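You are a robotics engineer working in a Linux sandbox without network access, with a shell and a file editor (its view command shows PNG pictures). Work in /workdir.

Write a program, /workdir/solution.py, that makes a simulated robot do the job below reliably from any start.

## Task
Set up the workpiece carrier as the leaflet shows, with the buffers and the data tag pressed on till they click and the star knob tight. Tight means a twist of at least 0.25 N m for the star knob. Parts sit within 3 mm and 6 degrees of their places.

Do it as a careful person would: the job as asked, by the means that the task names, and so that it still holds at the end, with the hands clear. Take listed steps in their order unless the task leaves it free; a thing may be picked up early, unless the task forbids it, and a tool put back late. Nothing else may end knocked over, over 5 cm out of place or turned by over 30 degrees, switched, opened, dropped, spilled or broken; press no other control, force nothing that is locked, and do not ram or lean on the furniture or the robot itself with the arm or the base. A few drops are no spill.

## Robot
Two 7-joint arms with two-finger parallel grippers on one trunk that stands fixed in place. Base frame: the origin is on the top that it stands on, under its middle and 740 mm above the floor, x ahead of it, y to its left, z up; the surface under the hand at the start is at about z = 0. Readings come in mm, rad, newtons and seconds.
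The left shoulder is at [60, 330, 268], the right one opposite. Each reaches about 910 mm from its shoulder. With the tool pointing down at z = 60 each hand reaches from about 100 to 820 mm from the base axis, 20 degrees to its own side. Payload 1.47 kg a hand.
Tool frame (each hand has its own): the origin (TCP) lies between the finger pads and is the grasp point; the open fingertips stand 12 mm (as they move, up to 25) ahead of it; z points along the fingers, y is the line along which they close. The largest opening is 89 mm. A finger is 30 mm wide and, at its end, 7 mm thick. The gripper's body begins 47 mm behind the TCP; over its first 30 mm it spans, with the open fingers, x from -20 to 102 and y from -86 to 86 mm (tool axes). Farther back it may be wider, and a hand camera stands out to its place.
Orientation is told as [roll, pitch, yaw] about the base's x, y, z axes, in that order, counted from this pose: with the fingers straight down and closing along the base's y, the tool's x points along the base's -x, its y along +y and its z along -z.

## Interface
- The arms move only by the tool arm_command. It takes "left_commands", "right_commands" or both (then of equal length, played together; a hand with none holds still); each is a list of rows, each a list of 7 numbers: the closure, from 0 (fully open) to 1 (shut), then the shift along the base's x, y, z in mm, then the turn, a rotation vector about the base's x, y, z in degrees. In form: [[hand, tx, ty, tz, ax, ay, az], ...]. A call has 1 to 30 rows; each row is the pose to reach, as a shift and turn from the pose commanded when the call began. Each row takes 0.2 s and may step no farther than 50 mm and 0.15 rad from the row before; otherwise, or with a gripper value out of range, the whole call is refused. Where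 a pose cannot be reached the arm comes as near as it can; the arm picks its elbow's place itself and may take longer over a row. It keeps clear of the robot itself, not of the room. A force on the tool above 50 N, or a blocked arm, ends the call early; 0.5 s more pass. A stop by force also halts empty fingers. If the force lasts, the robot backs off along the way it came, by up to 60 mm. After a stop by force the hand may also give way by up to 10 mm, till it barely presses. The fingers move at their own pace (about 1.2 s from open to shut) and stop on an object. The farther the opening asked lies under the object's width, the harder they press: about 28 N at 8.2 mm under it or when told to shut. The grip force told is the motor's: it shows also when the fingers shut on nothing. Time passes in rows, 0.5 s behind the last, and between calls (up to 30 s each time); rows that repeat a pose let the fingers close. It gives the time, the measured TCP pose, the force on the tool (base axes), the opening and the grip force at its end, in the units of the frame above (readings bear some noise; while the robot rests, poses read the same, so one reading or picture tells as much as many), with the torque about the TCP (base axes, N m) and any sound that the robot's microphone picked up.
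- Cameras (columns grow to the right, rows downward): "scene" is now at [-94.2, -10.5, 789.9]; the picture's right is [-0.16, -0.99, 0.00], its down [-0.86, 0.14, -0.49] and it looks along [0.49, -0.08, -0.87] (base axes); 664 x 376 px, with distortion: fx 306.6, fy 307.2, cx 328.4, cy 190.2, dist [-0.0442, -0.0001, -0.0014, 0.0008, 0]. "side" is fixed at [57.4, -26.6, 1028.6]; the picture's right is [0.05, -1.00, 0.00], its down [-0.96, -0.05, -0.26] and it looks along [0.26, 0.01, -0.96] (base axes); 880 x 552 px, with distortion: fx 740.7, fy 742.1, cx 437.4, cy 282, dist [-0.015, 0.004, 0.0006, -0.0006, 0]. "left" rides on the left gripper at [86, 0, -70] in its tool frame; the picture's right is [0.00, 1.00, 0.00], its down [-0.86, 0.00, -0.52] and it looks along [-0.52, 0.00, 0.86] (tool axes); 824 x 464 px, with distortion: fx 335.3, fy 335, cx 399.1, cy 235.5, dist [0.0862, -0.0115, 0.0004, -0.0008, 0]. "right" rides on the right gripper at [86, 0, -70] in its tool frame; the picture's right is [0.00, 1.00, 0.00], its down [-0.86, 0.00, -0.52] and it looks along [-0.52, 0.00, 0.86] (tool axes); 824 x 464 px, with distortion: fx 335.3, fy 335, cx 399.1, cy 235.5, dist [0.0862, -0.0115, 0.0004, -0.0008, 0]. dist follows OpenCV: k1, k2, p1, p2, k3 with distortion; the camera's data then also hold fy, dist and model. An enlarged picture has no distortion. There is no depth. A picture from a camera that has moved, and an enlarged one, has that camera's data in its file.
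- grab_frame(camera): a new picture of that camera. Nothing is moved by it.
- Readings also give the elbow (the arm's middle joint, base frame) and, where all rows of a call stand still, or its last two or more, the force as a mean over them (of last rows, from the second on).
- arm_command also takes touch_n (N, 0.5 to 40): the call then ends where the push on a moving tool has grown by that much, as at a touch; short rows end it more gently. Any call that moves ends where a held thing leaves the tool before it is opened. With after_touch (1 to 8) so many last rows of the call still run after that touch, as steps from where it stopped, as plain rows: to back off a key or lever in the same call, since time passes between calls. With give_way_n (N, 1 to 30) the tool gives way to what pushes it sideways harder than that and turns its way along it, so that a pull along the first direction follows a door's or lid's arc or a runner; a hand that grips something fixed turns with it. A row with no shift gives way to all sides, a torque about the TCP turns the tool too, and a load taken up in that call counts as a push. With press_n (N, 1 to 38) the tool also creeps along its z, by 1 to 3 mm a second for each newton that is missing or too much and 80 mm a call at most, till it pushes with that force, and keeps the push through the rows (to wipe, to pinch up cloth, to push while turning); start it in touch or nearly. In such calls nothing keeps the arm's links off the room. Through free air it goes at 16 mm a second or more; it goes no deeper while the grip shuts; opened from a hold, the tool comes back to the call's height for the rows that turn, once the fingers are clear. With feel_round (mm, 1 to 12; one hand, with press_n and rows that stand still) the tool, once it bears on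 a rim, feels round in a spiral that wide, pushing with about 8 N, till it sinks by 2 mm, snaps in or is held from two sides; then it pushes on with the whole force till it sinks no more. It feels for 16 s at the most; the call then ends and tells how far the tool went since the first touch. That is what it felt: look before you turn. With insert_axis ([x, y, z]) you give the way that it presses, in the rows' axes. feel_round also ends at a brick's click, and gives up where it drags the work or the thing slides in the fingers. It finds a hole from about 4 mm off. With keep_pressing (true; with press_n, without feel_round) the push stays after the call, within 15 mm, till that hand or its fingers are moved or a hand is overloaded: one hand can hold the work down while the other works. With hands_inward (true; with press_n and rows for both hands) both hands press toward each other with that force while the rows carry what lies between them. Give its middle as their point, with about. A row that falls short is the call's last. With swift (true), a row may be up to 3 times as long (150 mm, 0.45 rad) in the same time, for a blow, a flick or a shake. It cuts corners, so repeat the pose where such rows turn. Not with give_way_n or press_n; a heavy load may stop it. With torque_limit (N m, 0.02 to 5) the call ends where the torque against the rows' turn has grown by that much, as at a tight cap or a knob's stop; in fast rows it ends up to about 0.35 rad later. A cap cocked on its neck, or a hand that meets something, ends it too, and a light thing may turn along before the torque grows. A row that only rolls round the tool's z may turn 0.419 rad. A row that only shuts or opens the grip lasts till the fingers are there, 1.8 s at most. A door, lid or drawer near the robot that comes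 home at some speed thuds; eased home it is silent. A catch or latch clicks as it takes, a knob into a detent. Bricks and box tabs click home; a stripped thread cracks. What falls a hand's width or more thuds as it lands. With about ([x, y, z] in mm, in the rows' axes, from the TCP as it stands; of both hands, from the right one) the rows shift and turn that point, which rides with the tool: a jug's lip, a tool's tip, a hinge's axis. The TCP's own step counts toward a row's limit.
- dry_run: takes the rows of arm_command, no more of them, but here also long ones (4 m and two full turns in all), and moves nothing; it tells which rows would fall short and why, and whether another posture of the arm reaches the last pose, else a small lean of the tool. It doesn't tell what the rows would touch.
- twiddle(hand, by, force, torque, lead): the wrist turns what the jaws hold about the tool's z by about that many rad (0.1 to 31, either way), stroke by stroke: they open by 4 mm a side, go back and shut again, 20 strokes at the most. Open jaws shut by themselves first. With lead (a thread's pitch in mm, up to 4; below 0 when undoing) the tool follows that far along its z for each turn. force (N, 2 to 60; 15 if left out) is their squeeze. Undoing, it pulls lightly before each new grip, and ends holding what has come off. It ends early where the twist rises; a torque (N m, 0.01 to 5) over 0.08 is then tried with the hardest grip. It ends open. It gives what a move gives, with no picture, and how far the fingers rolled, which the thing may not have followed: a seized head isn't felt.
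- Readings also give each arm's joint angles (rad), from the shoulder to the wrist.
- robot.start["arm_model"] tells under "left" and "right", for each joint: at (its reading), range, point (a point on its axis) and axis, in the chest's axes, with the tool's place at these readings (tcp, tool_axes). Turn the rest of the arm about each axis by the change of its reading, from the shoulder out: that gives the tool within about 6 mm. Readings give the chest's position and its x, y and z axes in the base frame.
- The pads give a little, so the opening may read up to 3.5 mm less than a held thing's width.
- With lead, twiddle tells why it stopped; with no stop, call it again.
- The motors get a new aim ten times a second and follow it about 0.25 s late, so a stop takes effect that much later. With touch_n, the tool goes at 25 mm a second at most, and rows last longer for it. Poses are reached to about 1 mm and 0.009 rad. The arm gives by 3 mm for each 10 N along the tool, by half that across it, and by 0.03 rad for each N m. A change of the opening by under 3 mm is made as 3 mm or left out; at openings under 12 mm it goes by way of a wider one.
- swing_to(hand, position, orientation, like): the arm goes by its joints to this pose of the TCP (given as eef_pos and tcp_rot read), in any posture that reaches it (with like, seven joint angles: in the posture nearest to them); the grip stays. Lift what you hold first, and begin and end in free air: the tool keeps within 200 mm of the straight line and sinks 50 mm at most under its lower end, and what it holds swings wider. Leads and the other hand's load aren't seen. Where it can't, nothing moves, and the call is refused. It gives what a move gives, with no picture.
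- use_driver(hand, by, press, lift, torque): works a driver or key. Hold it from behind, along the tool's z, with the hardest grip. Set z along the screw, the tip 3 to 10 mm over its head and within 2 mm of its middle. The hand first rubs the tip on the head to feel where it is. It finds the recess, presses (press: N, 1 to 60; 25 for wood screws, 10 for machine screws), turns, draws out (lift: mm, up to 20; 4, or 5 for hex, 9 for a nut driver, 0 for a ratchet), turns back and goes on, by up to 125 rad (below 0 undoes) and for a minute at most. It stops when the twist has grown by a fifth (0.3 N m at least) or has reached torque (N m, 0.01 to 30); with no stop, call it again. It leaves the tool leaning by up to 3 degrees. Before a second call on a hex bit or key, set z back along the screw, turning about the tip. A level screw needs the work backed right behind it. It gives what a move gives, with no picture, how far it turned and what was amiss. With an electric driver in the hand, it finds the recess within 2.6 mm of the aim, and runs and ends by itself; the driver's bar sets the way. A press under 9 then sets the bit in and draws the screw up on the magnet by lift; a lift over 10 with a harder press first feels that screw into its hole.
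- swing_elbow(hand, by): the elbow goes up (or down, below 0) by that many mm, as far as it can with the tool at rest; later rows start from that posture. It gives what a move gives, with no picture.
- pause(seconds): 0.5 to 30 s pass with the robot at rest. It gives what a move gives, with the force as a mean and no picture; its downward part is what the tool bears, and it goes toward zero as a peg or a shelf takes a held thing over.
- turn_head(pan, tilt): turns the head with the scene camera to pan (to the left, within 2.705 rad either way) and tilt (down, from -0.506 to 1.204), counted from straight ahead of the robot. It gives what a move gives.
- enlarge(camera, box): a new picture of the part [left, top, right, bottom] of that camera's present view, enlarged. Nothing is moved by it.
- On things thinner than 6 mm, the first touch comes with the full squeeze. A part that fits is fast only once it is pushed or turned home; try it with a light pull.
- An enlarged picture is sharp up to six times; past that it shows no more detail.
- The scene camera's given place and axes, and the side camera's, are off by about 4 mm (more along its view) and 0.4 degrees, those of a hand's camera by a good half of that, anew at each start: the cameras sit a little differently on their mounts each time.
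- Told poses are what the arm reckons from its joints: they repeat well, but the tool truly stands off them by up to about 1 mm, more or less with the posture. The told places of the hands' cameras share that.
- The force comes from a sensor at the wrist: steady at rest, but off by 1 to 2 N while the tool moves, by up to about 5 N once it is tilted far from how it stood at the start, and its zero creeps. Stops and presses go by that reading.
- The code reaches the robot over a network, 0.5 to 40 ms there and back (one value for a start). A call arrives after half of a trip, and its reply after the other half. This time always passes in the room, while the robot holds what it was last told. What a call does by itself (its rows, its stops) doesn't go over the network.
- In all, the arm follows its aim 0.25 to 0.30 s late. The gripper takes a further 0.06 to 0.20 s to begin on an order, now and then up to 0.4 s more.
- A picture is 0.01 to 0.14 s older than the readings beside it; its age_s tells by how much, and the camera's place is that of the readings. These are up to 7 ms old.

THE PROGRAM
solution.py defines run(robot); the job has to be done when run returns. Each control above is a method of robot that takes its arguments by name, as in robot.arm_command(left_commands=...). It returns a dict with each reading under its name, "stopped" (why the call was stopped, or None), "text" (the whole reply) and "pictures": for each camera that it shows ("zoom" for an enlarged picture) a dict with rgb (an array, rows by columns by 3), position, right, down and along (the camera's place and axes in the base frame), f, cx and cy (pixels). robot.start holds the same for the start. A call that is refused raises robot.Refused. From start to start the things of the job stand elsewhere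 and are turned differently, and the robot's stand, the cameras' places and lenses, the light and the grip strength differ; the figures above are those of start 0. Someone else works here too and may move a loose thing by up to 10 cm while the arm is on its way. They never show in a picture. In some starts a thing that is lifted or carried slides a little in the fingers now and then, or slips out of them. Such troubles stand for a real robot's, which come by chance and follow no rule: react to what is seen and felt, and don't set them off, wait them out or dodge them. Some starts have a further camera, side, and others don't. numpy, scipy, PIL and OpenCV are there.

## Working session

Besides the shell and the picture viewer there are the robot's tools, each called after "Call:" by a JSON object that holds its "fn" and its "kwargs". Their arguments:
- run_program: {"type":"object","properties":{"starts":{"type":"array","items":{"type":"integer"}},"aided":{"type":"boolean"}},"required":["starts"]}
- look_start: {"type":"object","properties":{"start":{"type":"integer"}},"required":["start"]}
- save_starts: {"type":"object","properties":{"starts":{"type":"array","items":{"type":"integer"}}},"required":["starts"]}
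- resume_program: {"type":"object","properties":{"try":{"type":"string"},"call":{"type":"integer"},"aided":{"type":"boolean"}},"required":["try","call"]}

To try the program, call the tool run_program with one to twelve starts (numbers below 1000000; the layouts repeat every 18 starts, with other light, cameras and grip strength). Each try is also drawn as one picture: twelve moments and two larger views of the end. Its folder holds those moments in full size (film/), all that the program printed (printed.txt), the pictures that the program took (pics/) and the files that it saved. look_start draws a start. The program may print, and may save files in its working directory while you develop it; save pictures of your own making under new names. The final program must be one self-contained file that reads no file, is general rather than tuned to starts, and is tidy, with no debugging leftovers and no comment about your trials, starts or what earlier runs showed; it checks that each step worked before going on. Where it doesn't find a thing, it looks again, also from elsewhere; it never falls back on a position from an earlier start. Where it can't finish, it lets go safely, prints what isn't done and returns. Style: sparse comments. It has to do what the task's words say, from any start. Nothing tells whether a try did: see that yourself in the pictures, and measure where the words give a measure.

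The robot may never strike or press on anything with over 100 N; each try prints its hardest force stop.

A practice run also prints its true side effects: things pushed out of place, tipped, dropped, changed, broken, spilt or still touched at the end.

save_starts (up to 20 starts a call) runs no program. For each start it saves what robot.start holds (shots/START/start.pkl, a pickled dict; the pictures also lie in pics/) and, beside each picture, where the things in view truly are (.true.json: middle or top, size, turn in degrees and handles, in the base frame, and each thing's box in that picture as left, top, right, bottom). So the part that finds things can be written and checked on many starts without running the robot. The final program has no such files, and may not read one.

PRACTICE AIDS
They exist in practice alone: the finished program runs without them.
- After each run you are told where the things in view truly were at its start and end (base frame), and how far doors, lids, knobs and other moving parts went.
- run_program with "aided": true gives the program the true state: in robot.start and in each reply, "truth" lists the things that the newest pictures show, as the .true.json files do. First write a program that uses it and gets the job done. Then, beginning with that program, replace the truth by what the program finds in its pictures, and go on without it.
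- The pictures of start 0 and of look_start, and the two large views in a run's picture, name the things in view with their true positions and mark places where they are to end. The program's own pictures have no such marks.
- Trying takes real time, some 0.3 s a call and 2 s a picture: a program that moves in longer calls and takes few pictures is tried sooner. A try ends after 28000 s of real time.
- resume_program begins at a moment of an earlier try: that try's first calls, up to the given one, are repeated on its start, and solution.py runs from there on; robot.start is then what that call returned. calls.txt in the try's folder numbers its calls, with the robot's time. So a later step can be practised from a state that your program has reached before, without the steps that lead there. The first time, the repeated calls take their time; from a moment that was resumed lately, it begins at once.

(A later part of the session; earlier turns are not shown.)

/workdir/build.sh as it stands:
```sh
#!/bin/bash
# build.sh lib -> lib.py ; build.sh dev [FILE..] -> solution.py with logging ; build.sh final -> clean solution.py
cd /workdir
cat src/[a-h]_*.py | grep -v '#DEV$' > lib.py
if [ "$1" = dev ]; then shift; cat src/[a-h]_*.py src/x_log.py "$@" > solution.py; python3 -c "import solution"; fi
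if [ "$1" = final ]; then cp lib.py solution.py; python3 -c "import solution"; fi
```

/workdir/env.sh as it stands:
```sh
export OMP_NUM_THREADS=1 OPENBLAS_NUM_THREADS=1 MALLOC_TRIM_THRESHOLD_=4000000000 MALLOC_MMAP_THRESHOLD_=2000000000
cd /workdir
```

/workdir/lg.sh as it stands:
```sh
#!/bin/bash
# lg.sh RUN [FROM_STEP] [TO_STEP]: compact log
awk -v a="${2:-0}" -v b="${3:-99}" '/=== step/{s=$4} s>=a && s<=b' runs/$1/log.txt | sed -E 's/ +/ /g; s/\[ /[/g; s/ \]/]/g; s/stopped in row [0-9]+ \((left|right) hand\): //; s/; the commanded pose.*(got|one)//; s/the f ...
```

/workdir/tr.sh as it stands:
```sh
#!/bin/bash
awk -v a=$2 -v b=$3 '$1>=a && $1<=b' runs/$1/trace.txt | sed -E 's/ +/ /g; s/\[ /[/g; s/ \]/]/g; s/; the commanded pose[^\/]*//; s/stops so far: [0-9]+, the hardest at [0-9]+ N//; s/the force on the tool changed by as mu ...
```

Call:
{"fn": "run_program", "kwargs": {"starts": [152]}}

```text
start 152: the program ran to its end; ended at 303 s after 156 calls; force stops 0; side effects: none; picture: runs/034_start152/film.png
truly, at the start (base frame, mm): carrier plate middle [353.0, 17.0, 39.0], turned 127.0 degrees; brass bush middle [260.0, -293.0, 12.0], turned -173.0 degrees; thin locating pin middle [325.0, -205.0, 32.0], turned -91.0 degrees; brass bush middle [284.0, -399.0, 12.0], turned 111.0 degrees; thick locating pin middle [207.0, -191.0, 11.0], turned -91.0 degrees; nest plate middle [451.0, -237.0, 38.0], turned -91.0 degrees; thick washer middle [448.0, 369.0, 14.0], turned -112.0 degrees; corner buffer middle [398.0, 286.0, 22.0], turned 170.0 degrees; corner buffer middle [447.0, 183.0, 22.0], turned 12.0 degrees; corner buffer middle [494.0, 259.0, 17.0], turned 100.0 degrees; corner buffer middle [372.0, 198.0, 22.0], turned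 -94.0 degrees; star knob middle [189.0, 178.0, 14.0], turned 79.0 degrees; data tag middle [341.0, 355.0, 19.0], turned 2.0 degrees; leaflet middle [624.0, -19.0, 133.0], turned -89.0 degrees; pin board middle [386.0, -236.0, 15.0], turned -91.0 degrees; buffer board middle [370.0, 270.0, 9.0], turned -90.0 degrees
truly, at the end (base frame, mm): carrier plate middle [353.0, 17.0, 39.0], turned 127.0 degrees; brass bush middle [260.0, -293.0, 12.0], turned -173.0 degrees; thin locating pin middle [325.0, -205.0, 32.0], turned -91.0 degrees; brass bush middle [284.0, -399.0, 12.0], turned 111.0 degrees; thick locating pin middle [207.0, -191.0, 11.0], turned -91.0 degrees; nest plate middle [451.0, -237.0, 38.0], turned -91.0 degrees; thick washer middle [448.0, 369.0, 14.0], turned -111.0 degrees; corner buffer middle [398.0, 286.0, 22.0], turned 170.0 degrees; corner buffer middle [353.0, -89.0, 30.0], turned -12.0 degrees; corner buffer middle [494.0, 259.0, 17.0], turned 100.0 degrees; corner buffer middle [251.0, 44.0, 30.0], turned -47.0 degrees; star knob middle [189.0, 178.0, 14.0], turned 79.0 degrees; data tag middle [341.0, 355.0, 19.0], turned 2.0 degrees; orange wiper middle [352.0, 557.0, 19.0], its own corners [[253.0, 536.0, 26.0], [265.0, 613.0, 1.0], [451.0, 656.0, 1.0], [323.0, 513.0, 10.0]], 28% lying open; buffer board middle [370.0, 270.0, 9.0], turned -90.0 degrees; pin board middle [386.0, -236.0, 15.0], turned -91.0 degrees
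the buffer is not in its seat; looking again
```

```bash
cd /workdir && W=200 ./lg.sh 034_start152 | head -50; W=220 ./tr.sh 034_start152 105 150; grep -c . runs/034_start152/trace.txt
```

```text
 2.4 === step 0 buffer
 73.5 things nest 451,-237,38 t0 s86; carrier 353,16,10 t0 s70; board B 386,-236,12 t0 s67; board A 370,270,5 t0 s46; leaflet 527,-21,132 t0 s0; knob 189,178,14 t178 s147; tag 341,356,18 t9 s120; bush
 108.3 inspect buffer [372.69 198.04 21.99] [9, 10] [('buffer', 0, 180), ('buffer', 0, 180), ('buffer', 180, 155), ('buffer', 180, 154)] [372.37 197.97 21.98]
 108.3 plan left 1.43 b 0 w 38 10 final [-0. 0. -1.] [252. 45. 48.] [0. -0. -1.]
 115.0 pregrasp 11 0.91 291 [-0.21 0.24 -0.08]
 119.3 down [0.12 -0.39 -0.18] False [372.32 198.01 22.05] 0
 121.0 shut 35.9 38 [0.8 -0.2 0.2]
 127.5 in hand 0.88 [0.88 0.81 0.81 0.8 0.8 0.81 0.27] [-0.56 0.06 1.01] 0.5
 127.5 carrier 12 0.8 385 [-0.18 -0.5 -0.22] 0.11
 130.8 lower 6 [0.2 0.26 12.04] True
 133.0 lower 15 [-0.3 -0.74 5.44] True
 135.6 carrier 13 0.85 583 [0.25 0.51 0.] -0.06
 135.6 seat buffer 0.41 [-0.04 0.01 4.55] 0.1
 135.6 TROUBLE the buffer is not in its seat
 171.0 things leaflet 527,-21,132 t0 s0; nest 452,-237,37 t0 s92; carrier 353,17,9 t0 s81; board B 387,-236,11 t0 s88; board A 371,271,5 t0 s60; knob 190,179,13 t178 s146; tag 342,356,20 t7 s128; bush
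 205.9 elbow left [-156. 299. 471.] [-27. 441. 530.] [-67. 407. 526.]
 207.9 inspect buffer [252.09 42.68 37.15] [18, 19] [('buffer', 21, 142), ('buffer', 21, 142), ('buffer', 21, 142), ('buffer', 159, 119)] [251.82 41.87 38.01]
 207.9 plan left 2.2 b 0 w 38 10 final [-0.05 0.36 -0.93] [252. 46. 48.] [0. 0. -1.]
 214.1 pregrasp 20 0.91 291 [-0.35 0.74 0.25]
 218.4 down [-0.52 -0.11 0.28] False [251.83 42.01 38.27] 22
 219.8 shut 37.7 38 [-1.6 -2.2 0.5]
 224.7 in hand 0.89 [0.89 0.83 0.83 0.83 0.83 0.83 0.42] [0.24 -0.09 0.22] 0.5
 224.7 carrier 21 0.71 117 [0.11 -0.41 -0.09] 0.13
 229.2 lower 6 [0.04 0.18 11.83] True
 231.5 lower 15 [-0.16 -0.12 1.23] False
 234.1 carrier 22 0.87 99 [-0.5 0.37 -0.65] -0.15
 234.1 seat buffer 0.89 [-0.02 -0.23 1.65] 0.0
 236.5 carrier 23 0.88 122 [0.13 0.01 -0.79] 0.05
 243.6 fasten [0.43 -1.11 -2.97] True
 246.5 carrier 24 0.89 122 [-0.04 -0.07 -0.76] -0.06
 246.5 seat buffer 0.88 [-0.05 -0.02 0.61] 0.0
 246.5 === step 1 buffer
 252.1 inspect buffer [448.42 183.94 22.15] [25, 26] [('buffer', 0, 176), ('buffer', 0, 176), ('buffer', 180, 151), ('buffer', 180, 151)] [448.12 183.71 22.35]
 252.1 plan left 1.56 b 0 w 38 10 final [-0. 0. -1.] [353. -88. 48.] [0. 0. -1.]
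 258.0 pregrasp 27 0.91 291 [-0.57 -0.12 -0.04]
 262.3 down [0.16 -0.17 0.2] False [448.06 183.73 22.43] 0
 264.4 shut 35.6 38 [0.6 0.1 0.3]
 274.0 in hand 0.89 [0.89 0.82 0.82 0.82 0.82 0.82 0.21] [-1.13 -0.18 1.01] 0.2
 274.0 carrier 28 0.79 301 [0.52 0.22 -0.22] 0.04
 278.4 lower 6 [0.23 -0.45 11.91] True
 281.2 lower 15 [-0.07 -0.65 2.91] False
 283.8 carrier 29 0.85 412 [0.04 0.01 0.11] 0.05
 283.8 seat buffer 0.88 [-0.11 -0.01 1.23] 0.0
 286.5 carrier 30 0.84 464 [-0.34 -0.19 0.16] -0.15
 294.3 fasten [0.81 -1.9 -2.77] True
 297.2 carrier 31 0.87 524 [0.13 -0.44 -0.12] 0.36
 297.2 seat buffer 0.88 [-0.17 -0.09 0.38] 0.0
 303.2 elbow left [-106. 366. 512.] [-65. 257. 528.] [-89. 306. 525.]
 106.3 l 7 {} [386. 297.8 180.5] F [0.6 -0.3 -0.5] gap 88.9 q [0. -0.4 0.1 2.6 0. 1. 0.1] 
 108.3 l 6 {} [411.6 159.8 179.8] F [0.6 -0.2 0.1] gap 88.9 q [0.3 -0.2 0.2 2.4 0. 0.9 -0.4] 
 112.3 l 2 {} [385.1 185.6 123.1] F [0.4 -0.2 -0.3] gap 48.4 q [0.3 -0.2 0.2 2.6 0. 0.8 -0.6] 
 115.0 l 1 {'touch_n': 15} [371.9 196.8 95.5] F [0.5 -0.4 0.2] gap 48.4 q [0.3 -0.2 0.1 2.7 0. 0.7 -0.8] 
 116.0 l 1 {} [372.1 198. 95.4] F [0.8 -0.2 -0.2] gap 48.4 q [0.3 -0.2 0.1 2.7 0. 0.7 -0.8] 
 119.3 l 14 {'touch_n': 7} [372.2 198.4 40.6] F [0.7 -0.4 -0.1] gap 48.4 q [0.3 -0. 0.1 2.7 0. 0.4 -0.7] 
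 121.0 l 1 {} [373. 198.2 40.5] F [0.8 -0.2 0.2] gap 35.9 q [0.3 -0. 0.1 2.7 0. 0.4 -0.7] 
 123.0 l 7 {'touch_n': 15} [372.9 198.4 70.1] F [0.6 0. -0.5] gap 35.9 q [0.3 -0.1 0.1 2.7 0. 0.6 -0.8] 
 126.0 l 12 {} [250.9 44.4 105.4] F [0.2 -0.1 -0.1] gap 35.9 q [0.6 -0.2 0.4 2.7 0.1 0.7 -0.6] 
 127.5 l 2 {'touch_n': 15} [251.6 44.7 81.6] F [0.6 0.2 -0.2] gap 35.9 q [0.6 -0.2 0.4 2.7 0.1 0.6 -0.6] 
 128.9 l 1 {'touch_n': 15} [251.3 43. 68.1] F [0.6 0.1 -0.4] gap 35.9 q [0.6 -0.1 0.4 2.7 0.1 0.6 -0.5] 
 130.8 l 13 {'touch_n': 6} [251.6 43.5 61.1] F [0.3 -0.1 0.6] gap 35.9 q [0.5 -0.1 0.4 2.7 0.1 0.5 -0.5] stopped in row 7 (left hand): TOUCH
 133.0 l 9 {'touch_n': 15} [251.1 42.5 54.5] F [0.1 -0.4 0.4] gap 37.7 q [0.5 -0.1 0.5 2.7 0. 0.5 -0.5] stopped in row 8 (left hand): TOUCH
 134.5 l 1 {} [251. 43.2 54.6] F [0.4 -0.5 0.] gap 43.9 q [0.5 -0.1 0.4 2.7 0.1 0.5 -0.5] 
 135.6 l 3 {} [251. 43. 109.7] F [0.7 -0.3 -0.2] gap 43.9 q [0.6 -0.2 0.4 2.6 0.1 0.7 -0.6] 
 137.0 l 1 {} [251.2 42.9 109.6] F [0.5 -0.2 -0.1] gap 54.1 q [0.6 -0.2 0.4 2.6 0.1 0.7 -0.6] 
 138.1 l 3 {} [250.9 43.6 164.9] F [0.4 -0.1 -0.1] gap 54.1 q [0.6 -0.4 0.4 2.6 0.2 0.9 -0.6] 
 141.6 l 14 {} [345.1 400.4 384.8] F [0.2 0.2 -1.1] gap 54.1 q [-0.1 -1. -0.2 2.4 -0.1 1.2 -0.2] 
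 146.5 l 21 {} [302.7 196.9 388.8] F [0.6 0. -0.2] gap 54.1 q [0.8 -0.7 -0.2 2.2 -0.1 1.6 -1.8] 
 148.2 l 6 {} [290.2 139.8 389.9] F [0.2 -0.2 0.5] gap 54.1 q [1. -0.5 -0.3 2. -0.1 1.7 -2.3] 
91
```

```bash
cd /workdir && . ./env.sh && ./build.sh dev && cp -r src v/src_035
```

```text
(no output)
```

Call:
{"fn": "run_program", "kwargs": {"starts": [145,146,151,154,159,161,165,167,170,173,178,176]}}

```text
start 145: the program ran to its end; ended at 852 s after 430 calls; force stops 0; side effects: none; picture: runs/035_start145/film.png
truly, at the start (base frame, mm): carrier plate middle [328.0, -94.0, 39.0], turned 3.0 degrees; brass bush middle [200.0, -442.0, 12.0], turned 135.0 degrees; thin locating pin middle [249.0, -225.0, 27.0], turned -118.0 degrees; brass bush middle [327.0, -421.0, 22.0], turned -92.0 degrees; thick locating pin middle [271.0, -388.0, 32.0], turned -92.0 degrees; nest plate middle [399.0, -363.0, 38.0], turned -92.0 degrees; thick washer middle [288.0, 64.0, 14.0], turned -108.0 degrees; corner buffer middle [382.0, 221.0, 22.0], turned 97.0 degrees; corner buffer middle [400.0, 93.0, 22.0], turned 145.0 degrees; corner buffer middle [320.0, 187.0, 22.0], turned 162.0 degrees; corner buffer middle [306.0, 261.0, 22.0], turned -143.0 degrees; star knob middle [441.0, 210.0, 14.0], turned 23.0 degrees; data tag middle [267.0, 179.0, 19.0], turned -85.0 degrees; leaflet middle [569.0, -82.0, 133.0], turned -88.0 degrees; buffer board middle [323.0, 169.0, 9.0], turned -83.0 degrees; pin board middle [334.0, -361.0, 15.0], turned -92.0 degrees
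truly, at the end (base frame, mm): carrier plate middle [329.0, -95.0, 39.0], turned 3.0 degrees; brass bush middle [365.0, -93.0, 17.0], turned 136.0 degrees; thin locating pin middle [293.0, -97.0, 37.0], turned -3.0 degrees; brass bush middle [293.0, -97.0, 18.0], turned -51.0 degrees; thick locating pin middle [365.0, -93.0, 37.0], turned 17.0 degrees; nest plate middle [328.0, -96.0, 49.0], turned 3.0 degrees; thick washer middle [328.0, -95.0, 61.0], turned 162.0 degrees; corner buffer middle [242.0, -35.0, 30.0], turned 57.0 degrees; corner buffer middle [416.0, -155.0, 30.0], turned 143.0 degrees; corner buffer middle [410.0, -27.0, 30.0], turned 138.0 degrees; corner buffer middle [248.0, -163.0, 30.0], turned 164.0 degrees; star knob middle [329.0, -95.0, 79.0], turned -78.0 degrees; data tag middle [331.0, -152.0, 27.0], turned -23.0 degrees; orange wiper middle [302.0, 457.0, 19.0], its own corners [[203.0, 436.0, 26.0], [215.0, 513.0, 1.0], [401.0, 556.0, 1.0], [273.0, 413.0, 10.0]], 28% lying open; pin board middle [334.0, -361.0, 15.0], turned -92.0 degrees; blue t-shirt middle [521.0, 476.0, 46.0], its own corners (two of the hem, then the upper outer ends) [[423.0, 519.0, 2.0], [455.0, 501.0, 1.0], [424.0, 436.0, 31.0], [425.0, 451.0, 4.0]], the middle of its top edge [580.0, 455.0, 79.0], 13% lying open

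start 146: the program ran to its end; ended at 791 s after 392 calls; force stops 0; side effects: none; picture: runs/035_start146/film.png
truly, at the start (base frame, mm): carrier plate middle [340.0, -18.0, 39.0], turned 161.0 degrees; brass bush middle [308.0, -399.0, 12.0], turned 81.0 degrees; thin locating pin middle [198.0, -316.0, 27.0], turned 140.0 degrees; brass bush middle [445.0, -313.0, 12.0], turned -7.0 degrees; thick locating pin middle [309.0, -173.0, 27.0], turned -99.0 degrees; nest plate middle [385.0, -285.0, 38.0], turned -90.0 degrees; thick washer middle [275.0, 258.0, 16.0], turned -98.0 degrees; corner buffer middle [419.0, 328.0, 22.0], turned 99.0 degrees; corner buffer middle [441.0, 161.0, 19.0], turned -109.0 degrees; corner buffer middle [341.0, 295.0, 22.0], turned 82.0 degrees; corner buffer middle [328.0, 174.0, 22.0], turned -52.0 degrees; star knob middle [260.0, 175.0, 26.0], turned 174.0 degrees; data tag middle [283.0, 318.0, 19.0], turned 82.0 degrees; leaflet middle [577.0, -39.0, 133.0], turned -91.0 degrees; buffer board middle [335.0, 250.0, 9.0], turned -98.0 degrees; orange wiper middle [302.0, 507.0, 19.0], its own corners [[203.0, 486.0, 26.0], [215.0, 563.0, 1.0], [401.0, 606.0, 1.0], [273.0, 463.0, 10.0]], 28% lying open
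truly, at the end (base frame, mm): carrier plate middle [340.0, -18.0, 39.0], turned 161.0 degrees; brass bush middle [374.0, -30.0, 18.0], turned -151.0 degrees; thin locating pin middle [374.0, -30.0, 37.0], turned -76.0 degrees; brass bush middle [306.0, -6.0, 17.0], turned -18.0 degrees; thick locating pin middle [306.0, -6.0, 37.0], turned -74.0 degrees; nest plate middle [340.0, -18.0, 49.0], turned 161.0 degrees; thick washer middle [340.0, -18.0, 61.0], turned 175.0 degrees; corner buffer middle [398.0, -106.0, 30.0], turned 40.0 degrees; corner buffer middle [281.0, 70.0, 30.0], turned -177.0 degrees; corner buffer middle [440.0, 15.0, 30.0], turned 110.0 degrees; corner buffer middle [239.0, -51.0, 30.0], turned -88.0 degrees; star knob middle [340.0, -18.0, 79.0], turned 111.0 degrees; data tag middle [358.0, 36.0, 27.0], turned 139.0 degrees; orange wiper middle [302.0, 507.0, 19.0], its own corners [[203.0, 486.0, 26.0], [215.0, 563.0, 1.0], [401.0, 606.0, 1.0], [273.0, 463.0, 10.0]], 28% lying open; blue t-shirt middle [521.0, 526.0, 46.0], its own corners (two of the hem, then the upper outer ends) [[423.0, 569.0, 2.0], [455.0, 551.0, 1.0], [424.0, 486.0, 31.0], [425.0, 501.0, 4.0]], the middle of its top edge [580.0, 505.0, 79.0], 13% lying open; pin board middle [320.0, -285.0, 15.0], turned -90.0 degrees

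start 151: the program ran to its end; ended at 786 s after 395 calls; force stops 0; side effects: none; picture: runs/035_start151/film.png
truly, at the start (base frame, mm): carrier plate middle [270.0, -44.0, 39.0], turned -23.0 degrees; brass bush middle [326.0, -222.0, 22.0], turned -87.0 degrees; thin locating pin middle [199.0, -376.0, 27.0], turned -138.0 degrees; brass bush middle [331.0, -342.0, 22.0], turned -87.0 degrees; thick locating pin middle [195.0, -233.0, 27.0], turned 172.0 degrees; nest plate middle [398.0, -279.0, 38.0], turned -87.0 degrees; thick washer middle [365.0, 320.0, 13.0], turned 28.0 degrees; corner buffer middle [394.0, 112.0, 17.0], turned 26.0 degrees; corner buffer middle [428.0, 241.0, 22.0], turned 141.0 degrees; corner buffer middle [330.0, 240.0, 22.0], turned -149.0 degrees; corner buffer middle [320.0, 175.0, 22.0], turned 90.0 degrees; star knob middle [232.0, 165.0, 26.0], turned 0.0 degrees; data tag middle [245.0, 289.0, 19.0], turned -53.0 degrees; leaflet middle [575.0, -35.0, 133.0], turned -87.0 degrees; buffer board middle [320.0, 220.0, 9.0], turned -90.0 degrees; orange wiper middle [302.0, 507.0, 19.0], its own corners [[203.0, 486.0, 26.0], [215.0, 563.0, 1.0], [401.0, 606.0, 1.0], [273.0, 463.0, 10.0]], 28% lying open
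truly, at the end (base frame, mm): carrier plate middle [271.0, -44.0, 39.0], turned -23.0 degrees; brass bush middle [304.0, -58.0, 17.0], turned -60.0 degrees; thin locating pin middle [238.0, -30.0, 37.0], turned -159.0 degrees; brass bush middle [237.0, -30.0, 18.0], turned -74.0 degrees; thick locating pin middle [304.0, -58.0, 37.0], turned -148.0 degrees; nest plate middle [271.0, -45.0, 49.0], turned -23.0 degrees; thick washer middle [270.0, -44.0, 61.0], turned 78.0 degrees; corner buffer middle [323.0, -136.0, 30.0], turned -36.0 degrees; corner buffer middle [169.0, -70.0, 30.0], turned 75.0 degrees; corner buffer middle [218.0, 47.0, 30.0], turned 172.0 degrees; corner buffer middle [373.0, -18.0, 30.0], turned 74.0 degrees; star knob middle [271.0, -44.0, 79.0], turned 118.0 degrees; data tag middle [249.0, -97.0, 27.0], turned 10.0 degrees; orange wiper middle [302.0, 507.0, 19.0], its own corners [[203.0, 486.0, 26.0], [215.0, 563.0, 1.0], [401.0, 606.0, 1.0], [273.0, 463.0, 10.0]], 28% lying open; blue t-shirt middle [521.0, 526.0, 46.0], its own corners (two of the hem, then the upper outer ends) [[423.0, 569.0, 2.0], [455.0, 551.0, 1.0], [424.0, 486.0, 31.0], [425.0, 501.0, 4.0]], the middle of its top edge [580.0, 505.0, 79.0], 13% lying open; pin board middle [333.0, -283.0, 15.0], turned -87.0 degrees

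start 154: the program ran to its end; ended at 1186 s after 572 calls; force stops 0; side effects: none; picture: runs/035_start154/film.png
truly, at the start (base frame, mm): carrier plate middle [296.0, 7.0, 39.0], turned 98.0 degrees; brass bush middle [395.0, -111.0, 12.0], turned 110.0 degrees; thin locating pin middle [208.0, -205.0, 32.0], turned -90.0 degrees; brass bush middle [265.0, -295.0, 22.0], turned -90.0 degrees; thick locating pin middle [160.0, -349.0, 27.0], turned 120.0 degrees; nest plate middle [335.0, -235.0, 38.0], turned -90.0 degrees; thick washer middle [395.0, 311.0, 10.0], turned 87.0 degrees; corner buffer middle [391.0, 177.0, 18.0], turned -91.0 degrees; corner buffer middle [392.0, 236.0, 17.0], turned 83.0 degrees; corner buffer middle [352.0, 376.0, 17.0], turned -41.0 degrees; corner buffer middle [295.0, 249.0, 22.0], turned 154.0 degrees; star knob middle [241.0, 154.0, 15.0], turned 118.0 degrees; data tag middle [249.0, 317.0, 19.0], turned -33.0 degrees; leaflet middle [536.0, 34.0, 133.0], turned -90.0 degrees; blue t-shirt middle [472.0, 576.0, 46.0], its own corners (two of the hem, then the upper outer ends) [[373.0, 619.0, 2.0], [405.0, 600.0, 1.0], [375.0, 536.0, 31.0], [375.0, 551.0, 4.0]], the middle of its top edge [530.0, 554.0, 79.0], 13% lying open; buffer board middle [270.0, 270.0, 9.0], turned -90.0 degrees
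truly, at the end (base frame, mm): carrier plate middle [296.0, 7.0, 39.0], turned 98.0 degrees; brass bush middle [290.0, 43.0, 17.0], turned -157.0 degrees; thin locating pin middle [301.0, -29.0, 37.0], turned -169.0 degrees; brass bush middle [301.0, -29.0, 18.0], turned 23.0 degrees; thick locating pin middle [290.0, 43.0, 37.0], turned -47.0 degrees; nest plate middle [296.0, 7.0, 49.0], turned 98.0 degrees; thick washer middle [296.0, 6.0, 61.0], turned 149.0 degrees; corner buffer middle [347.0, 99.0, 30.0], turned -109.0 degrees; corner buffer middle [371.0, -67.0, 30.0], turned -106.0 degrees; corner buffer middle [244.0, -86.0, 30.0], turned -52.0 degrees; corner buffer middle [220.0, 81.0, 30.0], turned 91.0 degrees; star knob middle [296.0, 7.0, 79.0], turned -45.0 degrees; data tag middle [352.0, 15.0, 27.0], turned 36.0 degrees; orange wiper middle [252.0, 557.0, 19.0], its own corners [[153.0, 536.0, 26.0], [165.0, 613.0, 1.0], [351.0, 656.0, 1.0], [223.0, 512.0, 10.0]], 28% lying open; blue t-shirt middle [472.0, 576.0, 46.0], its own corners (two of the hem, then the upper outer ends) [[373.0, 619.0, 2.0], [405.0, 600.0, 1.0], [375.0, 536.0, 31.0], [375.0, 551.0, 4.0]], the middle of its top edge [530.0, 554.0, 79.0], 13% lying open; buffer board middle [270.0, 270.0, 9.0], turned -90.0 degrees
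stopped in row 8 (left hand): the held thing left the tool; looking again
the bush did not come along; looking again

start 159: the program ran to its end; ended at 1292 s after 636 calls; force stops 0; side effects: none; picture: runs/035_start159/film.png
truly, at the start (base frame, mm): carrier plate middle [296.0, 10.0, 39.0], turned 122.0 degrees; brass bush middle [365.0, -175.0, 22.0], turned -90.0 degrees; thin locating pin middle [194.0, -192.0, 11.0], turned 91.0 degrees; brass bush middle [507.0, -311.0, 14.0], turned 90.0 degrees; thick locating pin middle [247.0, -294.0, 27.0], turned 43.0 degrees; nest plate middle [435.0, -235.0, 38.0], turned -90.0 degrees; thick washer middle [415.0, 171.0, 14.0], turned 161.0 degrees; corner buffer middle [494.0, 224.0, 17.0], turned -99.0 degrees; corner buffer middle [357.0, 338.0, 22.0], turned 3.0 degrees; corner buffer middle [297.0, 312.0, 22.0], turned 177.0 degrees; corner buffer middle [328.0, 234.0, 22.0], turned -114.0 degrees; star knob middle [431.0, 342.0, 26.0], turned -73.0 degrees; data tag middle [275.0, 159.0, 15.0], turned 1.0 degrees; buffer board middle [370.0, 270.0, 9.0], turned -90.0 degrees; leaflet middle [635.0, 20.0, 133.0], turned -90.0 degrees; pin board middle [370.0, -235.0, 15.0], turned -90.0 degrees
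truly, at the end (base frame, mm): carrier plate middle [296.0, 10.0, 39.0], turned 122.0 degrees; brass bush middle [316.0, -20.0, 18.0], turned -41.0 degrees; thin locating pin middle [316.0, -20.0, 37.0], turned -37.0 degrees; brass bush middle [278.0, 40.0, 17.0], turned -124.0 degrees; thick locating pin middle [278.0, 40.0, 37.0], turned -15.0 degrees; nest plate middle [297.0, 10.0, 49.0], turned 122.0 degrees; thick washer middle [296.0, 11.0, 61.0], turned 47.0 degrees; corner buffer middle [306.0, 115.0, 30.0], turned -112.0 degrees; corner buffer middle [395.0, -27.0, 30.0], turned -96.0 degrees; corner buffer middle [287.0, -95.0, 30.0], turned 100.0 degrees; corner buffer middle [198.0, 47.0, 30.0], turned -133.0 degrees; star knob middle [296.0, 10.0, 79.0], turned 145.0 degrees; data tag middle [345.0, 40.0, 27.0], turned -40.0 degrees; orange wiper middle [352.0, 557.0, 19.0], its own corners [[253.0, 536.0, 26.0], [265.0, 613.0, 1.0], [451.0, 656.0, 1.0], [323.0, 513.0, 10.0]], 28% lying open; buffer board middle [370.0, 270.0, 9.0], turned -90.0 degrees; pin board middle [370.0, -235.0, 15.0], turned -90.0 degrees
stopped in row 8 (left hand): the held thing left the tool; looking again
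stopped in row 7 (right hand): the held thing left the tool; looking again
the bush did not come along; looking again
the washer is not where it was seen; looking again

start 161: the program ran to its end; ended at 870 s after 437 calls; force stops 0; side effects: none; picture: runs/035_start161/film.png
truly, at the start (base frame, mm): carrier plate middle [282.0, 16.0, 39.0], turned -92.0 degrees; brass bush middle [442.0, -128.0, 12.0], turned 171.0 degrees; thin locating pin middle [258.0, -205.0, 32.0], turned -90.0 degrees; brass bush middle [315.0, -295.0, 22.0], turned -90.0 degrees; thick locating pin middle [198.0, -307.0, 27.0], turned -68.0 degrees; nest plate middle [385.0, -235.0, 38.0], turned -90.0 degrees; thick washer middle [338.0, 304.0, 16.0], turned -154.0 degrees; corner buffer middle [379.0, 373.0, 19.0], turned 50.0 degrees; corner buffer middle [385.0, 225.0, 22.0], turned 90.0 degrees; corner buffer middle [404.0, 291.0, 22.0], turned -160.0 degrees; corner buffer middle [329.0, 163.0, 17.0], turned 111.0 degrees; star knob middle [260.0, 210.0, 26.0], turned 90.0 degrees; data tag middle [286.0, 361.0, 19.0], turned -163.0 degrees; leaflet middle [579.0, 40.0, 133.0], turned -90.0 degrees; blue t-shirt middle [522.0, 576.0, 46.0], its own corners (two of the hem, then the upper outer ends) [[423.0, 619.0, 2.0], [455.0, 600.0, 1.0], [425.0, 536.0, 31.0], [425.0, 551.0, 4.0]], the middle of its top edge [580.0, 554.0, 79.0], 13% lying open; orange wiper middle [302.0, 557.0, 19.0], its own corners [[203.0, 536.0, 26.0], [215.0, 613.0, 1.0], [401.0, 656.0, 1.0], [273.0, 512.0, 10.0]], 28% lying open
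truly, at the end (base frame, mm): carrier plate middle [283.0, 15.0, 39.0], turned -92.0 degrees; brass bush middle [282.0, -20.0, 17.0], turned 39.0 degrees; thin locating pin middle [285.0, 52.0, 37.0], turned -89.0 degrees; brass bush middle [284.0, 52.0, 18.0], turned -33.0 degrees; thick locating pin middle [282.0, -20.0, 37.0], turned 101.0 degrees; nest plate middle [284.0, 16.0, 49.0], turned -92.0 degrees; thick washer middle [283.0, 16.0, 61.0], turned -142.0 degrees; corner buffer middle [216.0, -67.0, 30.0], turned 40.0 degrees; corner buffer middle [344.0, -71.0, 30.0], turned 54.0 degrees; corner buffer middle [350.0, 97.0, 30.0], turned 117.0 degrees; corner buffer middle [222.0, 101.0, 30.0], turned 158.0 degrees; star knob middle [283.0, 15.0, 79.0], turned 8.0 degrees; data tag middle [226.0, 17.0, 27.0], turned -132.0 degrees; orange wiper middle [302.0, 557.0, 19.0], its own corners [[203.0, 536.0, 26.0], [215.0, 613.0, 1.0], [401.0, 656.0, 1.0], [273.0, 512.0, 10.0]], 28% lying open; blue t-shirt middle [522.0, 576.0, 46.0], its own corners (two of the hem, then the upper outer ends) [[423.0, 619.0, 2.0], [455.0, 600.0, 1.0], [425.0, 536.0, 31.0], [425.0, 551.0, 4.0]], the middle of its top edge [580.0, 554.0, 79.0], 13% lying open; buffer board middle [320.0, 270.0, 9.0], turned -90.0 degrees
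the washer is not between the fingers; looking again

start 165: the program ran to its end; ended at 1073 s after 533 calls; force stops 0; side effects: none; picture: runs/035_start165/film.png
truly, at the start (base frame, mm): carrier plate middle [259.0, 15.0, 39.0], turned -97.0 degrees; brass bush middle [107.0, -197.0, 12.0], turned -19.0 degrees; thin locating pin middle [265.0, -123.0, 27.0], turned 160.0 degrees; brass bush middle [269.0, -318.0, 22.0], turned -95.0 degrees; thick locating pin middle [153.0, -286.0, 11.0], turned -16.0 degrees; nest plate middle [343.0, -264.0, 38.0], turned -95.0 degrees; thick washer middle [233.0, 297.0, 16.0], turned -7.0 degrees; corner buffer middle [373.0, 349.0, 22.0], turned 16.0 degrees; corner buffer middle [393.0, 227.0, 22.0], turned 157.0 degrees; corner buffer middle [306.0, 308.0, 22.0], turned 84.0 degrees; corner buffer middle [296.0, 218.0, 22.0], turned 84.0 degrees; star knob middle [250.0, 361.0, 26.0], turned -16.0 degrees; data tag middle [307.0, 168.0, 19.0], turned -170.0 degrees; blue t-shirt middle [471.0, 576.0, 46.0], its own corners (two of the hem, then the upper outer ends) [[373.0, 619.0, 2.0], [405.0, 601.0, 1.0], [374.0, 536.0, 31.0], [375.0, 551.0, 4.0]], the middle of its top edge [530.0, 555.0, 79.0], 13% lying open; leaflet middle [535.0, 20.0, 133.0], turned -90.0 degrees; orange wiper middle [252.0, 557.0, 19.0], its own corners [[153.0, 536.0, 26.0], [165.0, 613.0, 1.0], [351.0, 656.0, 1.0], [223.0, 513.0, 10.0]], 28% lying open
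truly, at the end (base frame, mm): carrier plate middle [259.0, 15.0, 39.0], turned -97.0 degrees; brass bush middle [255.0, -21.0, 17.0], turned -9.0 degrees; thin locating pin middle [263.0, 51.0, 37.0], turned -171.0 degrees; brass bush middle [263.0, 51.0, 18.0], turned -7.0 degrees; thick locating pin middle [255.0, -21.0, 37.0], turned 46.0 degrees; nest plate middle [259.0, 15.0, 49.0], turned -97.0 degrees; thick washer middle [259.0, 14.0, 61.0], turned 92.0 degrees; corner buffer middle [186.0, -61.0, 30.0], turned -54.0 degrees; corner buffer middle [332.0, 91.0, 30.0], turned 95.0 degrees; corner buffer middle [205.0, 106.0, 30.0], turned 42.0 degrees; corner buffer middle [313.0, -76.0, 30.0], turned 43.0 degrees; star knob middle [259.0, 15.0, 79.0], turned -117.0 degrees; data tag middle [202.0, 21.0, 27.0], turned 152.0 degrees; orange wiper middle [252.0, 557.0, 19.0], its own corners [[153.0, 536.0, 26.0], [165.0, 613.0, 1.0], [351.0, 656.0, 1.0], [223.0, 513.0, 10.0]], 28% lying open; blue t-shirt middle [471.0, 576.0, 46.0], its own corners (two of the hem, then the upper outer ends) [[373.0, 619.0, 2.0], [405.0, 601.0, 1.0], [374.0, 536.0, 31.0], [375.0, 551.0, 4.0]], the middle of its top edge [530.0, 555.0, 79.0], 13% lying open; pin board middle [310.0, -262.0, 15.0], turned -95.0 degrees
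the buffer has moved; looking again

start 167: the program ran to its end; ended at 1346 s after 645 calls; force stops 0; side effects: none; picture: runs/035_start167/film.png
truly, at the start (base frame, mm): carrier plate middle [247.0, 69.0, 39.0], turned -89.0 degrees; brass bush middle [161.0, -103.0, 12.0], turned 85.0 degrees; thin locating pin middle [197.0, -185.0, 32.0], turned -86.0 degrees; brass bush middle [259.0, -271.0, 22.0], turned -86.0 degrees; thick locating pin middle [221.0, -64.0, 27.0], turned 125.0 degrees; nest plate middle [325.0, -206.0, 38.0], turned -86.0 degrees; thick washer middle [203.0, 332.0, 16.0], turned -95.0 degrees; corner buffer middle [356.0, 388.0, 22.0], turned -45.0 degrees; corner buffer middle [287.0, 253.0, 22.0], turned 53.0 degrees; corner buffer middle [267.0, 371.0, 22.0], turned 85.0 degrees; corner buffer middle [379.0, 239.0, 17.0], turned 3.0 degrees; star knob middle [218.0, 221.0, 14.0], turned -20.0 degrees; data tag middle [220.0, 417.0, 19.0], turned 58.0 degrees; leaflet middle [524.0, 143.0, 133.0], turned -91.0 degrees; blue t-shirt middle [471.0, 626.0, 46.0], its own corners (two of the hem, then the upper outer ends) [[372.0, 669.0, 2.0], [405.0, 651.0, 1.0], [374.0, 586.0, 31.0], [375.0, 601.0, 4.0]], the middle of its top edge [530.0, 605.0, 79.0], 13% lying open; orange wiper middle [252.0, 607.0, 19.0], its own corners [[153.0, 586.0, 26.0], [165.0, 663.0, 1.0], [351.0, 706.0, 1.0], [223.0, 563.0, 10.0]], 28% lying open
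truly, at the end (base frame, mm): carrier plate middle [247.0, 69.0, 39.0], turned -89.0 degrees; brass bush middle [247.0, 33.0, 17.0], turned 91.0 degrees; thin locating pin middle [247.0, 105.0, 37.0], turned -163.0 degrees; brass bush middle [247.0, 105.0, 18.0], turned -72.0 degrees; thick locating pin middle [247.0, 33.0, 37.0], turned 125.0 degrees; nest plate middle [247.0, 69.0, 49.0], turned -89.0 degrees; thick washer middle [247.0, 69.0, 61.0], turned 109.0 degrees; corner buffer middle [182.0, 152.0, 30.0], turned -110.0 degrees; corner buffer middle [310.0, 154.0, 30.0], turned -21.0 degrees; corner buffer middle [311.0, -14.0, 30.0], turned -91.0 degrees; corner buffer middle [183.0, -16.0, 30.0], turned 102.0 degrees; star knob middle [247.0, 69.0, 79.0], turned 176.0 degrees; data tag middle [190.0, 68.0, 27.0], turned -51.0 degrees; orange wiper middle [252.0, 607.0, 19.0], its own corners [[153.0, 586.0, 26.0], [165.0, 663.0, 1.0], [351.0, 706.0, 1.0], [223.0, 563.0, 10.0]], 28% lying open; buffer board middle [263.0, 327.0, 9.0], turned -95.0 degrees; blue t-shirt middle [471.0, 626.0, 46.0], its own corners (two of the hem, then the upper outer ends) [[372.0, 669.0, 2.0], [405.0, 651.0, 1.0], [374.0, 586.0, 31.0], [375.0, 601.0, 4.0]], the middle of its top edge [530.0, 605.0, 79.0], 13% lying open
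swing_to was refused: it found no way there; nothing moved; looking again
stopped in row 9 (left hand): the held thing left the tool; looking again
the tag is not between the fingers; looking again
stopped in row 2 (left hand): the held thing left the tool; looking again
stopped in row 5 (right hand): the held thing left the tool; looking again

start 170: the program ran to its end; ended at 1120 s after 583 calls; force stops 0; side effects: none; picture: runs/035_start170/film.png
truly, at the start (base frame, mm): carrier plate middle [353.0, 17.0, 39.0], turned 127.0 degrees; brass bush middle [260.0, -293.0, 12.0], turned -173.0 degrees; thin locating pin middle [325.0, -205.0, 32.0], turned -91.0 degrees; brass bush middle [284.0, -399.0, 12.0], turned 111.0 degrees; thick locating pin middle [207.0, -191.0, 11.0], turned -91.0 degrees; nest plate middle [451.0, -238.0, 38.0], turned -91.0 degrees; thick washer middle [448.0, 369.0, 14.0], turned -112.0 degrees; corner buffer middle [398.0, 286.0, 22.0], turned 170.0 degrees; corner buffer middle [447.0, 183.0, 22.0], turned 12.0 degrees; corner buffer middle [494.0, 259.0, 17.0], turned 100.0 degrees; corner buffer middle [372.0, 198.0, 22.0], turned -94.0 degrees; star knob middle [189.0, 178.0, 14.0], turned 79.0 degrees; data tag middle [341.0, 355.0, 19.0], turned 2.0 degrees; buffer board middle [370.0, 270.0, 9.0], turned -90.0 degrees; leaflet middle [624.0, -20.0, 133.0], turned -89.0 degrees; orange wiper middle [352.0, 557.0, 19.0], its own corners [[253.0, 536.0, 26.0], [265.0, 613.0, 1.0], [451.0, 656.0, 1.0], [323.0, 512.0, 10.0]], 28% lying open
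truly, at the end (base frame, mm): carrier plate middle [353.0, 16.0, 39.0], turned 128.0 degrees; brass bush middle [376.0, -12.0, 18.0], turned 124.0 degrees; thin locating pin middle [376.0, -12.0, 37.0], turned -69.0 degrees; brass bush middle [331.0, 45.0, 17.0], turned 116.0 degrees; thick locating pin middle [332.0, 45.0, 37.0], turned 106.0 degrees; nest plate middle [353.0, 17.0, 49.0], turned 127.0 degrees; thick washer middle [354.0, 16.0, 61.0], turned -99.0 degrees; corner buffer middle [455.0, -11.0, 30.0], turned 156.0 degrees; corner buffer middle [354.0, -89.0, 30.0], turned -17.0 degrees; corner buffer middle [353.0, 122.0, 30.0], turned 138.0 degrees; corner buffer middle [251.0, 44.0, 30.0], turned -121.0 degrees; star knob middle [353.0, 16.0, 79.0], turned 160.0 degrees; data tag middle [398.0, 51.0, 27.0], turned -49.0 degrees; orange wiper middle [352.0, 557.0, 19.0], its own corners [[253.0, 536.0, 26.0], [265.0, 613.0, 1.0], [451.0, 656.0, 1.0], [323.0, 512.0, 10.0]], 28% lying open; buffer board middle [370.0, 270.0, 9.0], turned -90.0 degrees; pin board middle [386.0, -236.0, 15.0], turned -91.0 degrees

start 173: the program ran to its end; ended at 1384 s after 667 calls; force stops 0; side effects: none; picture: runs/035_start173/film.png
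truly, at the start (base frame, mm): carrier plate middle [223.0, -38.0, 39.0], turned 156.0 degrees; brass bush middle [329.0, -227.0, 22.0], turned -93.0 degrees; thin locating pin middle [197.0, -313.0, 27.0], turned 150.0 degrees; brass bush middle [254.0, -405.0, 12.0], turned 44.0 degrees; thick locating pin middle [173.0, -193.0, 11.0], turned -92.0 degrees; nest plate middle [396.0, -290.0, 38.0], turned -93.0 degrees; thick washer middle [396.0, 319.0, 14.0], turned 151.0 degrees; corner buffer middle [413.0, 240.0, 22.0], turned -178.0 degrees; corner buffer middle [243.0, 131.0, 22.0], turned -34.0 degrees; corner buffer middle [334.0, 322.0, 20.0], turned 42.0 degrees; corner buffer middle [304.0, 205.0, 22.0], turned -104.0 degrees; star knob middle [311.0, 40.0, 14.0], turned -98.0 degrees; data tag middle [259.0, 331.0, 15.0], turned -180.0 degrees; blue t-shirt middle [522.0, 526.0, 46.0], its own corners (two of the hem, then the upper outer ends) [[423.0, 569.0, 2.0], [455.0, 550.0, 1.0], [425.0, 486.0, 31.0], [425.0, 501.0, 4.0]], the middle of its top edge [580.0, 504.0, 79.0], 13% lying open; leaflet middle [568.0, -55.0, 133.0], turned -92.0 degrees; orange wiper middle [302.0, 507.0, 19.0], its own corners [[203.0, 486.0, 26.0], [215.0, 563.0, 1.0], [401.0, 606.0, 1.0], [273.0, 462.0, 10.0]], 28% lying open
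truly, at the end (base frame, mm): carrier plate middle [223.0, -38.0, 39.0], turned 156.0 degrees; brass bush middle [256.0, -52.0, 18.0], turned -100.0 degrees; thin locating pin middle [256.0, -52.0, 37.0], turned -47.0 degrees; brass bush middle [189.0, -23.0, 17.0], turned -39.0 degrees; thick locating pin middle [189.0, -23.0, 37.0], turned -56.0 degrees; nest plate middle [223.0, -37.0, 49.0], turned 156.0 degrees; thick washer middle [223.0, -37.0, 61.0], turned 154.0 degrees; corner buffer middle [326.0, -14.0, 30.0], turned 142.0 degrees; corner buffer middle [273.0, -131.0, 30.0], turned -9.0 degrees; corner buffer middle [172.0, 55.0, 30.0], turned 130.0 degrees; corner buffer middle [120.0, -62.0, 30.0], turned -165.0 degrees; star knob middle [223.0, -38.0, 79.0], turned -140.0 degrees; data tag middle [246.0, 14.0, 27.0], turned -171.0 degrees; orange wiper middle [302.0, 507.0, 19.0], its own corners [[203.0, 486.0, 26.0], [215.0, 563.0, 1.0], [401.0, 606.0, 1.0], [273.0, 462.0, 10.0]], 28% lying open; blue t-shirt middle [522.0, 526.0, 46.0], its own corners (two of the hem, then the upper outer ends) [[423.0, 569.0, 2.0], [455.0, 550.0, 1.0], [425.0, 486.0, 31.0], [425.0, 501.0, 4.0]], the middle of its top edge [580.0, 504.0, 79.0], 13% lying open; pin board middle [331.0, -287.0, 15.0], turned -93.0 degrees
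stopped in row 11 (right hand): the held thing left the tool; looking again
stopped in row 5 (right hand): the held thing left the tool; looking again

start 178: the program ran to its end; ended at 943 s after 478 calls; force stops 0; side effects: none; picture: runs/035_start178/film.png
truly, at the start (base frame, mm): carrier plate middle [222.0, 14.0, 39.0], turned -101.0 degrees; brass bush middle [434.0, -149.0, 12.0], turned -75.0 degrees; thin locating pin middle [283.0, -399.0, 11.0], turned -6.0 degrees; brass bush middle [394.0, -294.0, 12.0], turned -158.0 degrees; thick locating pin middle [149.0, -205.0, 27.0], turned -159.0 degrees; nest plate middle [335.0, -235.0, 38.0], turned -90.0 degrees; thick washer middle [210.0, 270.0, 16.0], turned -90.0 degrees; corner buffer middle [339.0, 165.0, 18.0], turned -76.0 degrees; corner buffer middle [335.0, 225.0, 22.0], turned 90.0 degrees; corner buffer middle [278.0, 165.0, 18.0], turned 72.0 degrees; corner buffer middle [270.0, 225.0, 22.0], turned 90.0 degrees; star knob middle [200.0, 184.0, 26.0], turned -174.0 degrees; data tag middle [239.0, 335.0, 19.0], turned -97.0 degrees; leaflet middle [518.0, 126.0, 133.0], turned -89.0 degrees; buffer board middle [270.0, 270.0, 9.0], turned -90.0 degrees; pin board middle [270.0, -235.0, 15.0], turned -90.0 degrees
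truly, at the end (base frame, mm): carrier plate middle [222.0, 15.0, 39.0], turned -101.0 degrees; brass bush middle [216.0, -20.0, 17.0], turned -42.0 degrees; thin locating pin middle [229.0, 50.0, 37.0], turned 27.0 degrees; brass bush middle [229.0, 50.0, 18.0], turned -60.0 degrees; thick locating pin middle [215.0, -20.0, 37.0], turned 95.0 degrees; nest plate middle [222.0, 15.0, 49.0], turned -102.0 degrees; thick washer middle [222.0, 15.0, 61.0], turned -173.0 degrees; corner buffer middle [176.0, 109.0, 30.0], turned 167.0 degrees; corner buffer middle [301.0, 85.0, 30.0], turned 65.0 degrees; corner buffer middle [143.0, -55.0, 30.0], turned -91.0 degrees; corner buffer middle [269.0, -80.0, 30.0], turned 55.0 degrees; star knob middle [222.0, 15.0, 79.0], turned 118.0 degrees; data tag middle [166.0, 26.0, 27.0], turned 132.0 degrees; orange wiper middle [252.0, 557.0, 19.0], its own corners [[153.0, 536.0, 26.0], [165.0, 613.0, 1.0], [351.0, 656.0, 1.0], [223.0, 512.0, 10.0]], 28% lying open; blue t-shirt middle [472.0, 576.0, 46.0], its own corners (two of the hem, then the upper outer ends) [[373.0, 619.0, 2.0], [405.0, 600.0, 1.0], [375.0, 536.0, 31.0], [375.0, 551.0, 4.0]], the middle of its top edge [530.0, 554.0, 79.0], 13% lying open; buffer board middle [270.0, 270.0, 9.0], turned -90.0 degrees

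start 176: the program ran to its end; ended at 1222 s after 576 calls; force stops 0; side effects: none; picture: runs/035_start176/film.png
truly, at the start (base frame, mm): carrier plate middle [234.0, 65.0, 39.0], turned -88.0 degrees; brass bush middle [98.0, -133.0, 12.0], turned -27.0 degrees; thin locating pin middle [213.0, -70.0, 27.0], turned 124.0 degrees; brass bush middle [441.0, -158.0, 12.0], turned 84.0 degrees; thick locating pin middle [200.0, -366.0, 11.0], turned 172.0 degrees; nest plate middle [330.0, -208.0, 38.0], turned -97.0 degrees; thick washer middle [295.0, 227.0, 10.0], turned -123.0 degrees; corner buffer middle [355.0, 425.0, 22.0], turned -32.0 degrees; corner buffer middle [348.0, 296.0, 22.0], turned 111.0 degrees; corner buffer middle [374.0, 361.0, 17.0], turned 167.0 degrees; corner buffer middle [214.0, 368.0, 22.0], turned 64.0 degrees; star knob middle [186.0, 228.0, 17.0], turned 61.0 degrees; data tag middle [288.0, 344.0, 19.0], turned 174.0 degrees; leaflet middle [517.0, 104.0, 133.0], turned -90.0 degrees; blue t-shirt middle [471.0, 626.0, 46.0], its own corners (two of the hem, then the upper outer ends) [[372.0, 669.0, 2.0], [405.0, 651.0, 1.0], [374.0, 586.0, 31.0], [375.0, 601.0, 4.0]], the middle of its top edge [530.0, 605.0, 79.0], 13% lying open; orange wiper middle [252.0, 607.0, 19.0], its own corners [[153.0, 586.0, 26.0], [165.0, 663.0, 1.0], [351.0, 706.0, 1.0], [223.0, 563.0, 10.0]], 28% lying open
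truly, at the end (base frame, mm): carrier plate middle [234.0, 65.0, 39.0], turned -88.0 degrees; brass bush middle [235.0, 29.0, 17.0], turned 94.0 degrees; thin locating pin middle [232.0, 101.0, 37.0], turned 127.0 degrees; brass bush middle [232.0, 101.0, 18.0], turned -151.0 degrees; thick locating pin middle [235.0, 29.0, 37.0], turned -41.0 degrees; nest plate middle [234.0, 65.0, 49.0], turned -88.0 degrees; thick washer middle [234.0, 65.0, 61.0], turned -107.0 degrees; corner buffer middle [295.0, 151.0, 30.0], turned -95.0 degrees; corner buffer middle [167.0, 147.0, 30.0], turned 90.0 degrees; corner buffer middle [173.0, -21.0, 30.0], turned 32.0 degrees; corner buffer middle [300.0, -17.0, 30.0], turned -120.0 degrees; star knob middle [234.0, 65.0, 79.0], turned 12.0 degrees; data tag middle [177.0, 63.0, 27.0], turned 40.0 degrees; orange wiper middle [252.0, 607.0, 19.0], its own corners [[153.0, 586.0, 26.0], [165.0, 663.0, 1.0], [351.0, 706.0, 1.0], [223.0, 563.0, 10.0]], 28% lying open; buffer board middle [253.0, 337.0, 9.0], turned -90.0 degrees; blue t-shirt middle [471.0, 626.0, 46.0], its own corners (two of the hem, then the upper outer ends) [[372.0, 669.0, 2.0], [405.0, 651.0, 1.0], [374.0, 586.0, 31.0], [375.0, 601.0, 4.0]], the middle of its top edge [530.0, 605.0, 79.0], 13% lying open
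```

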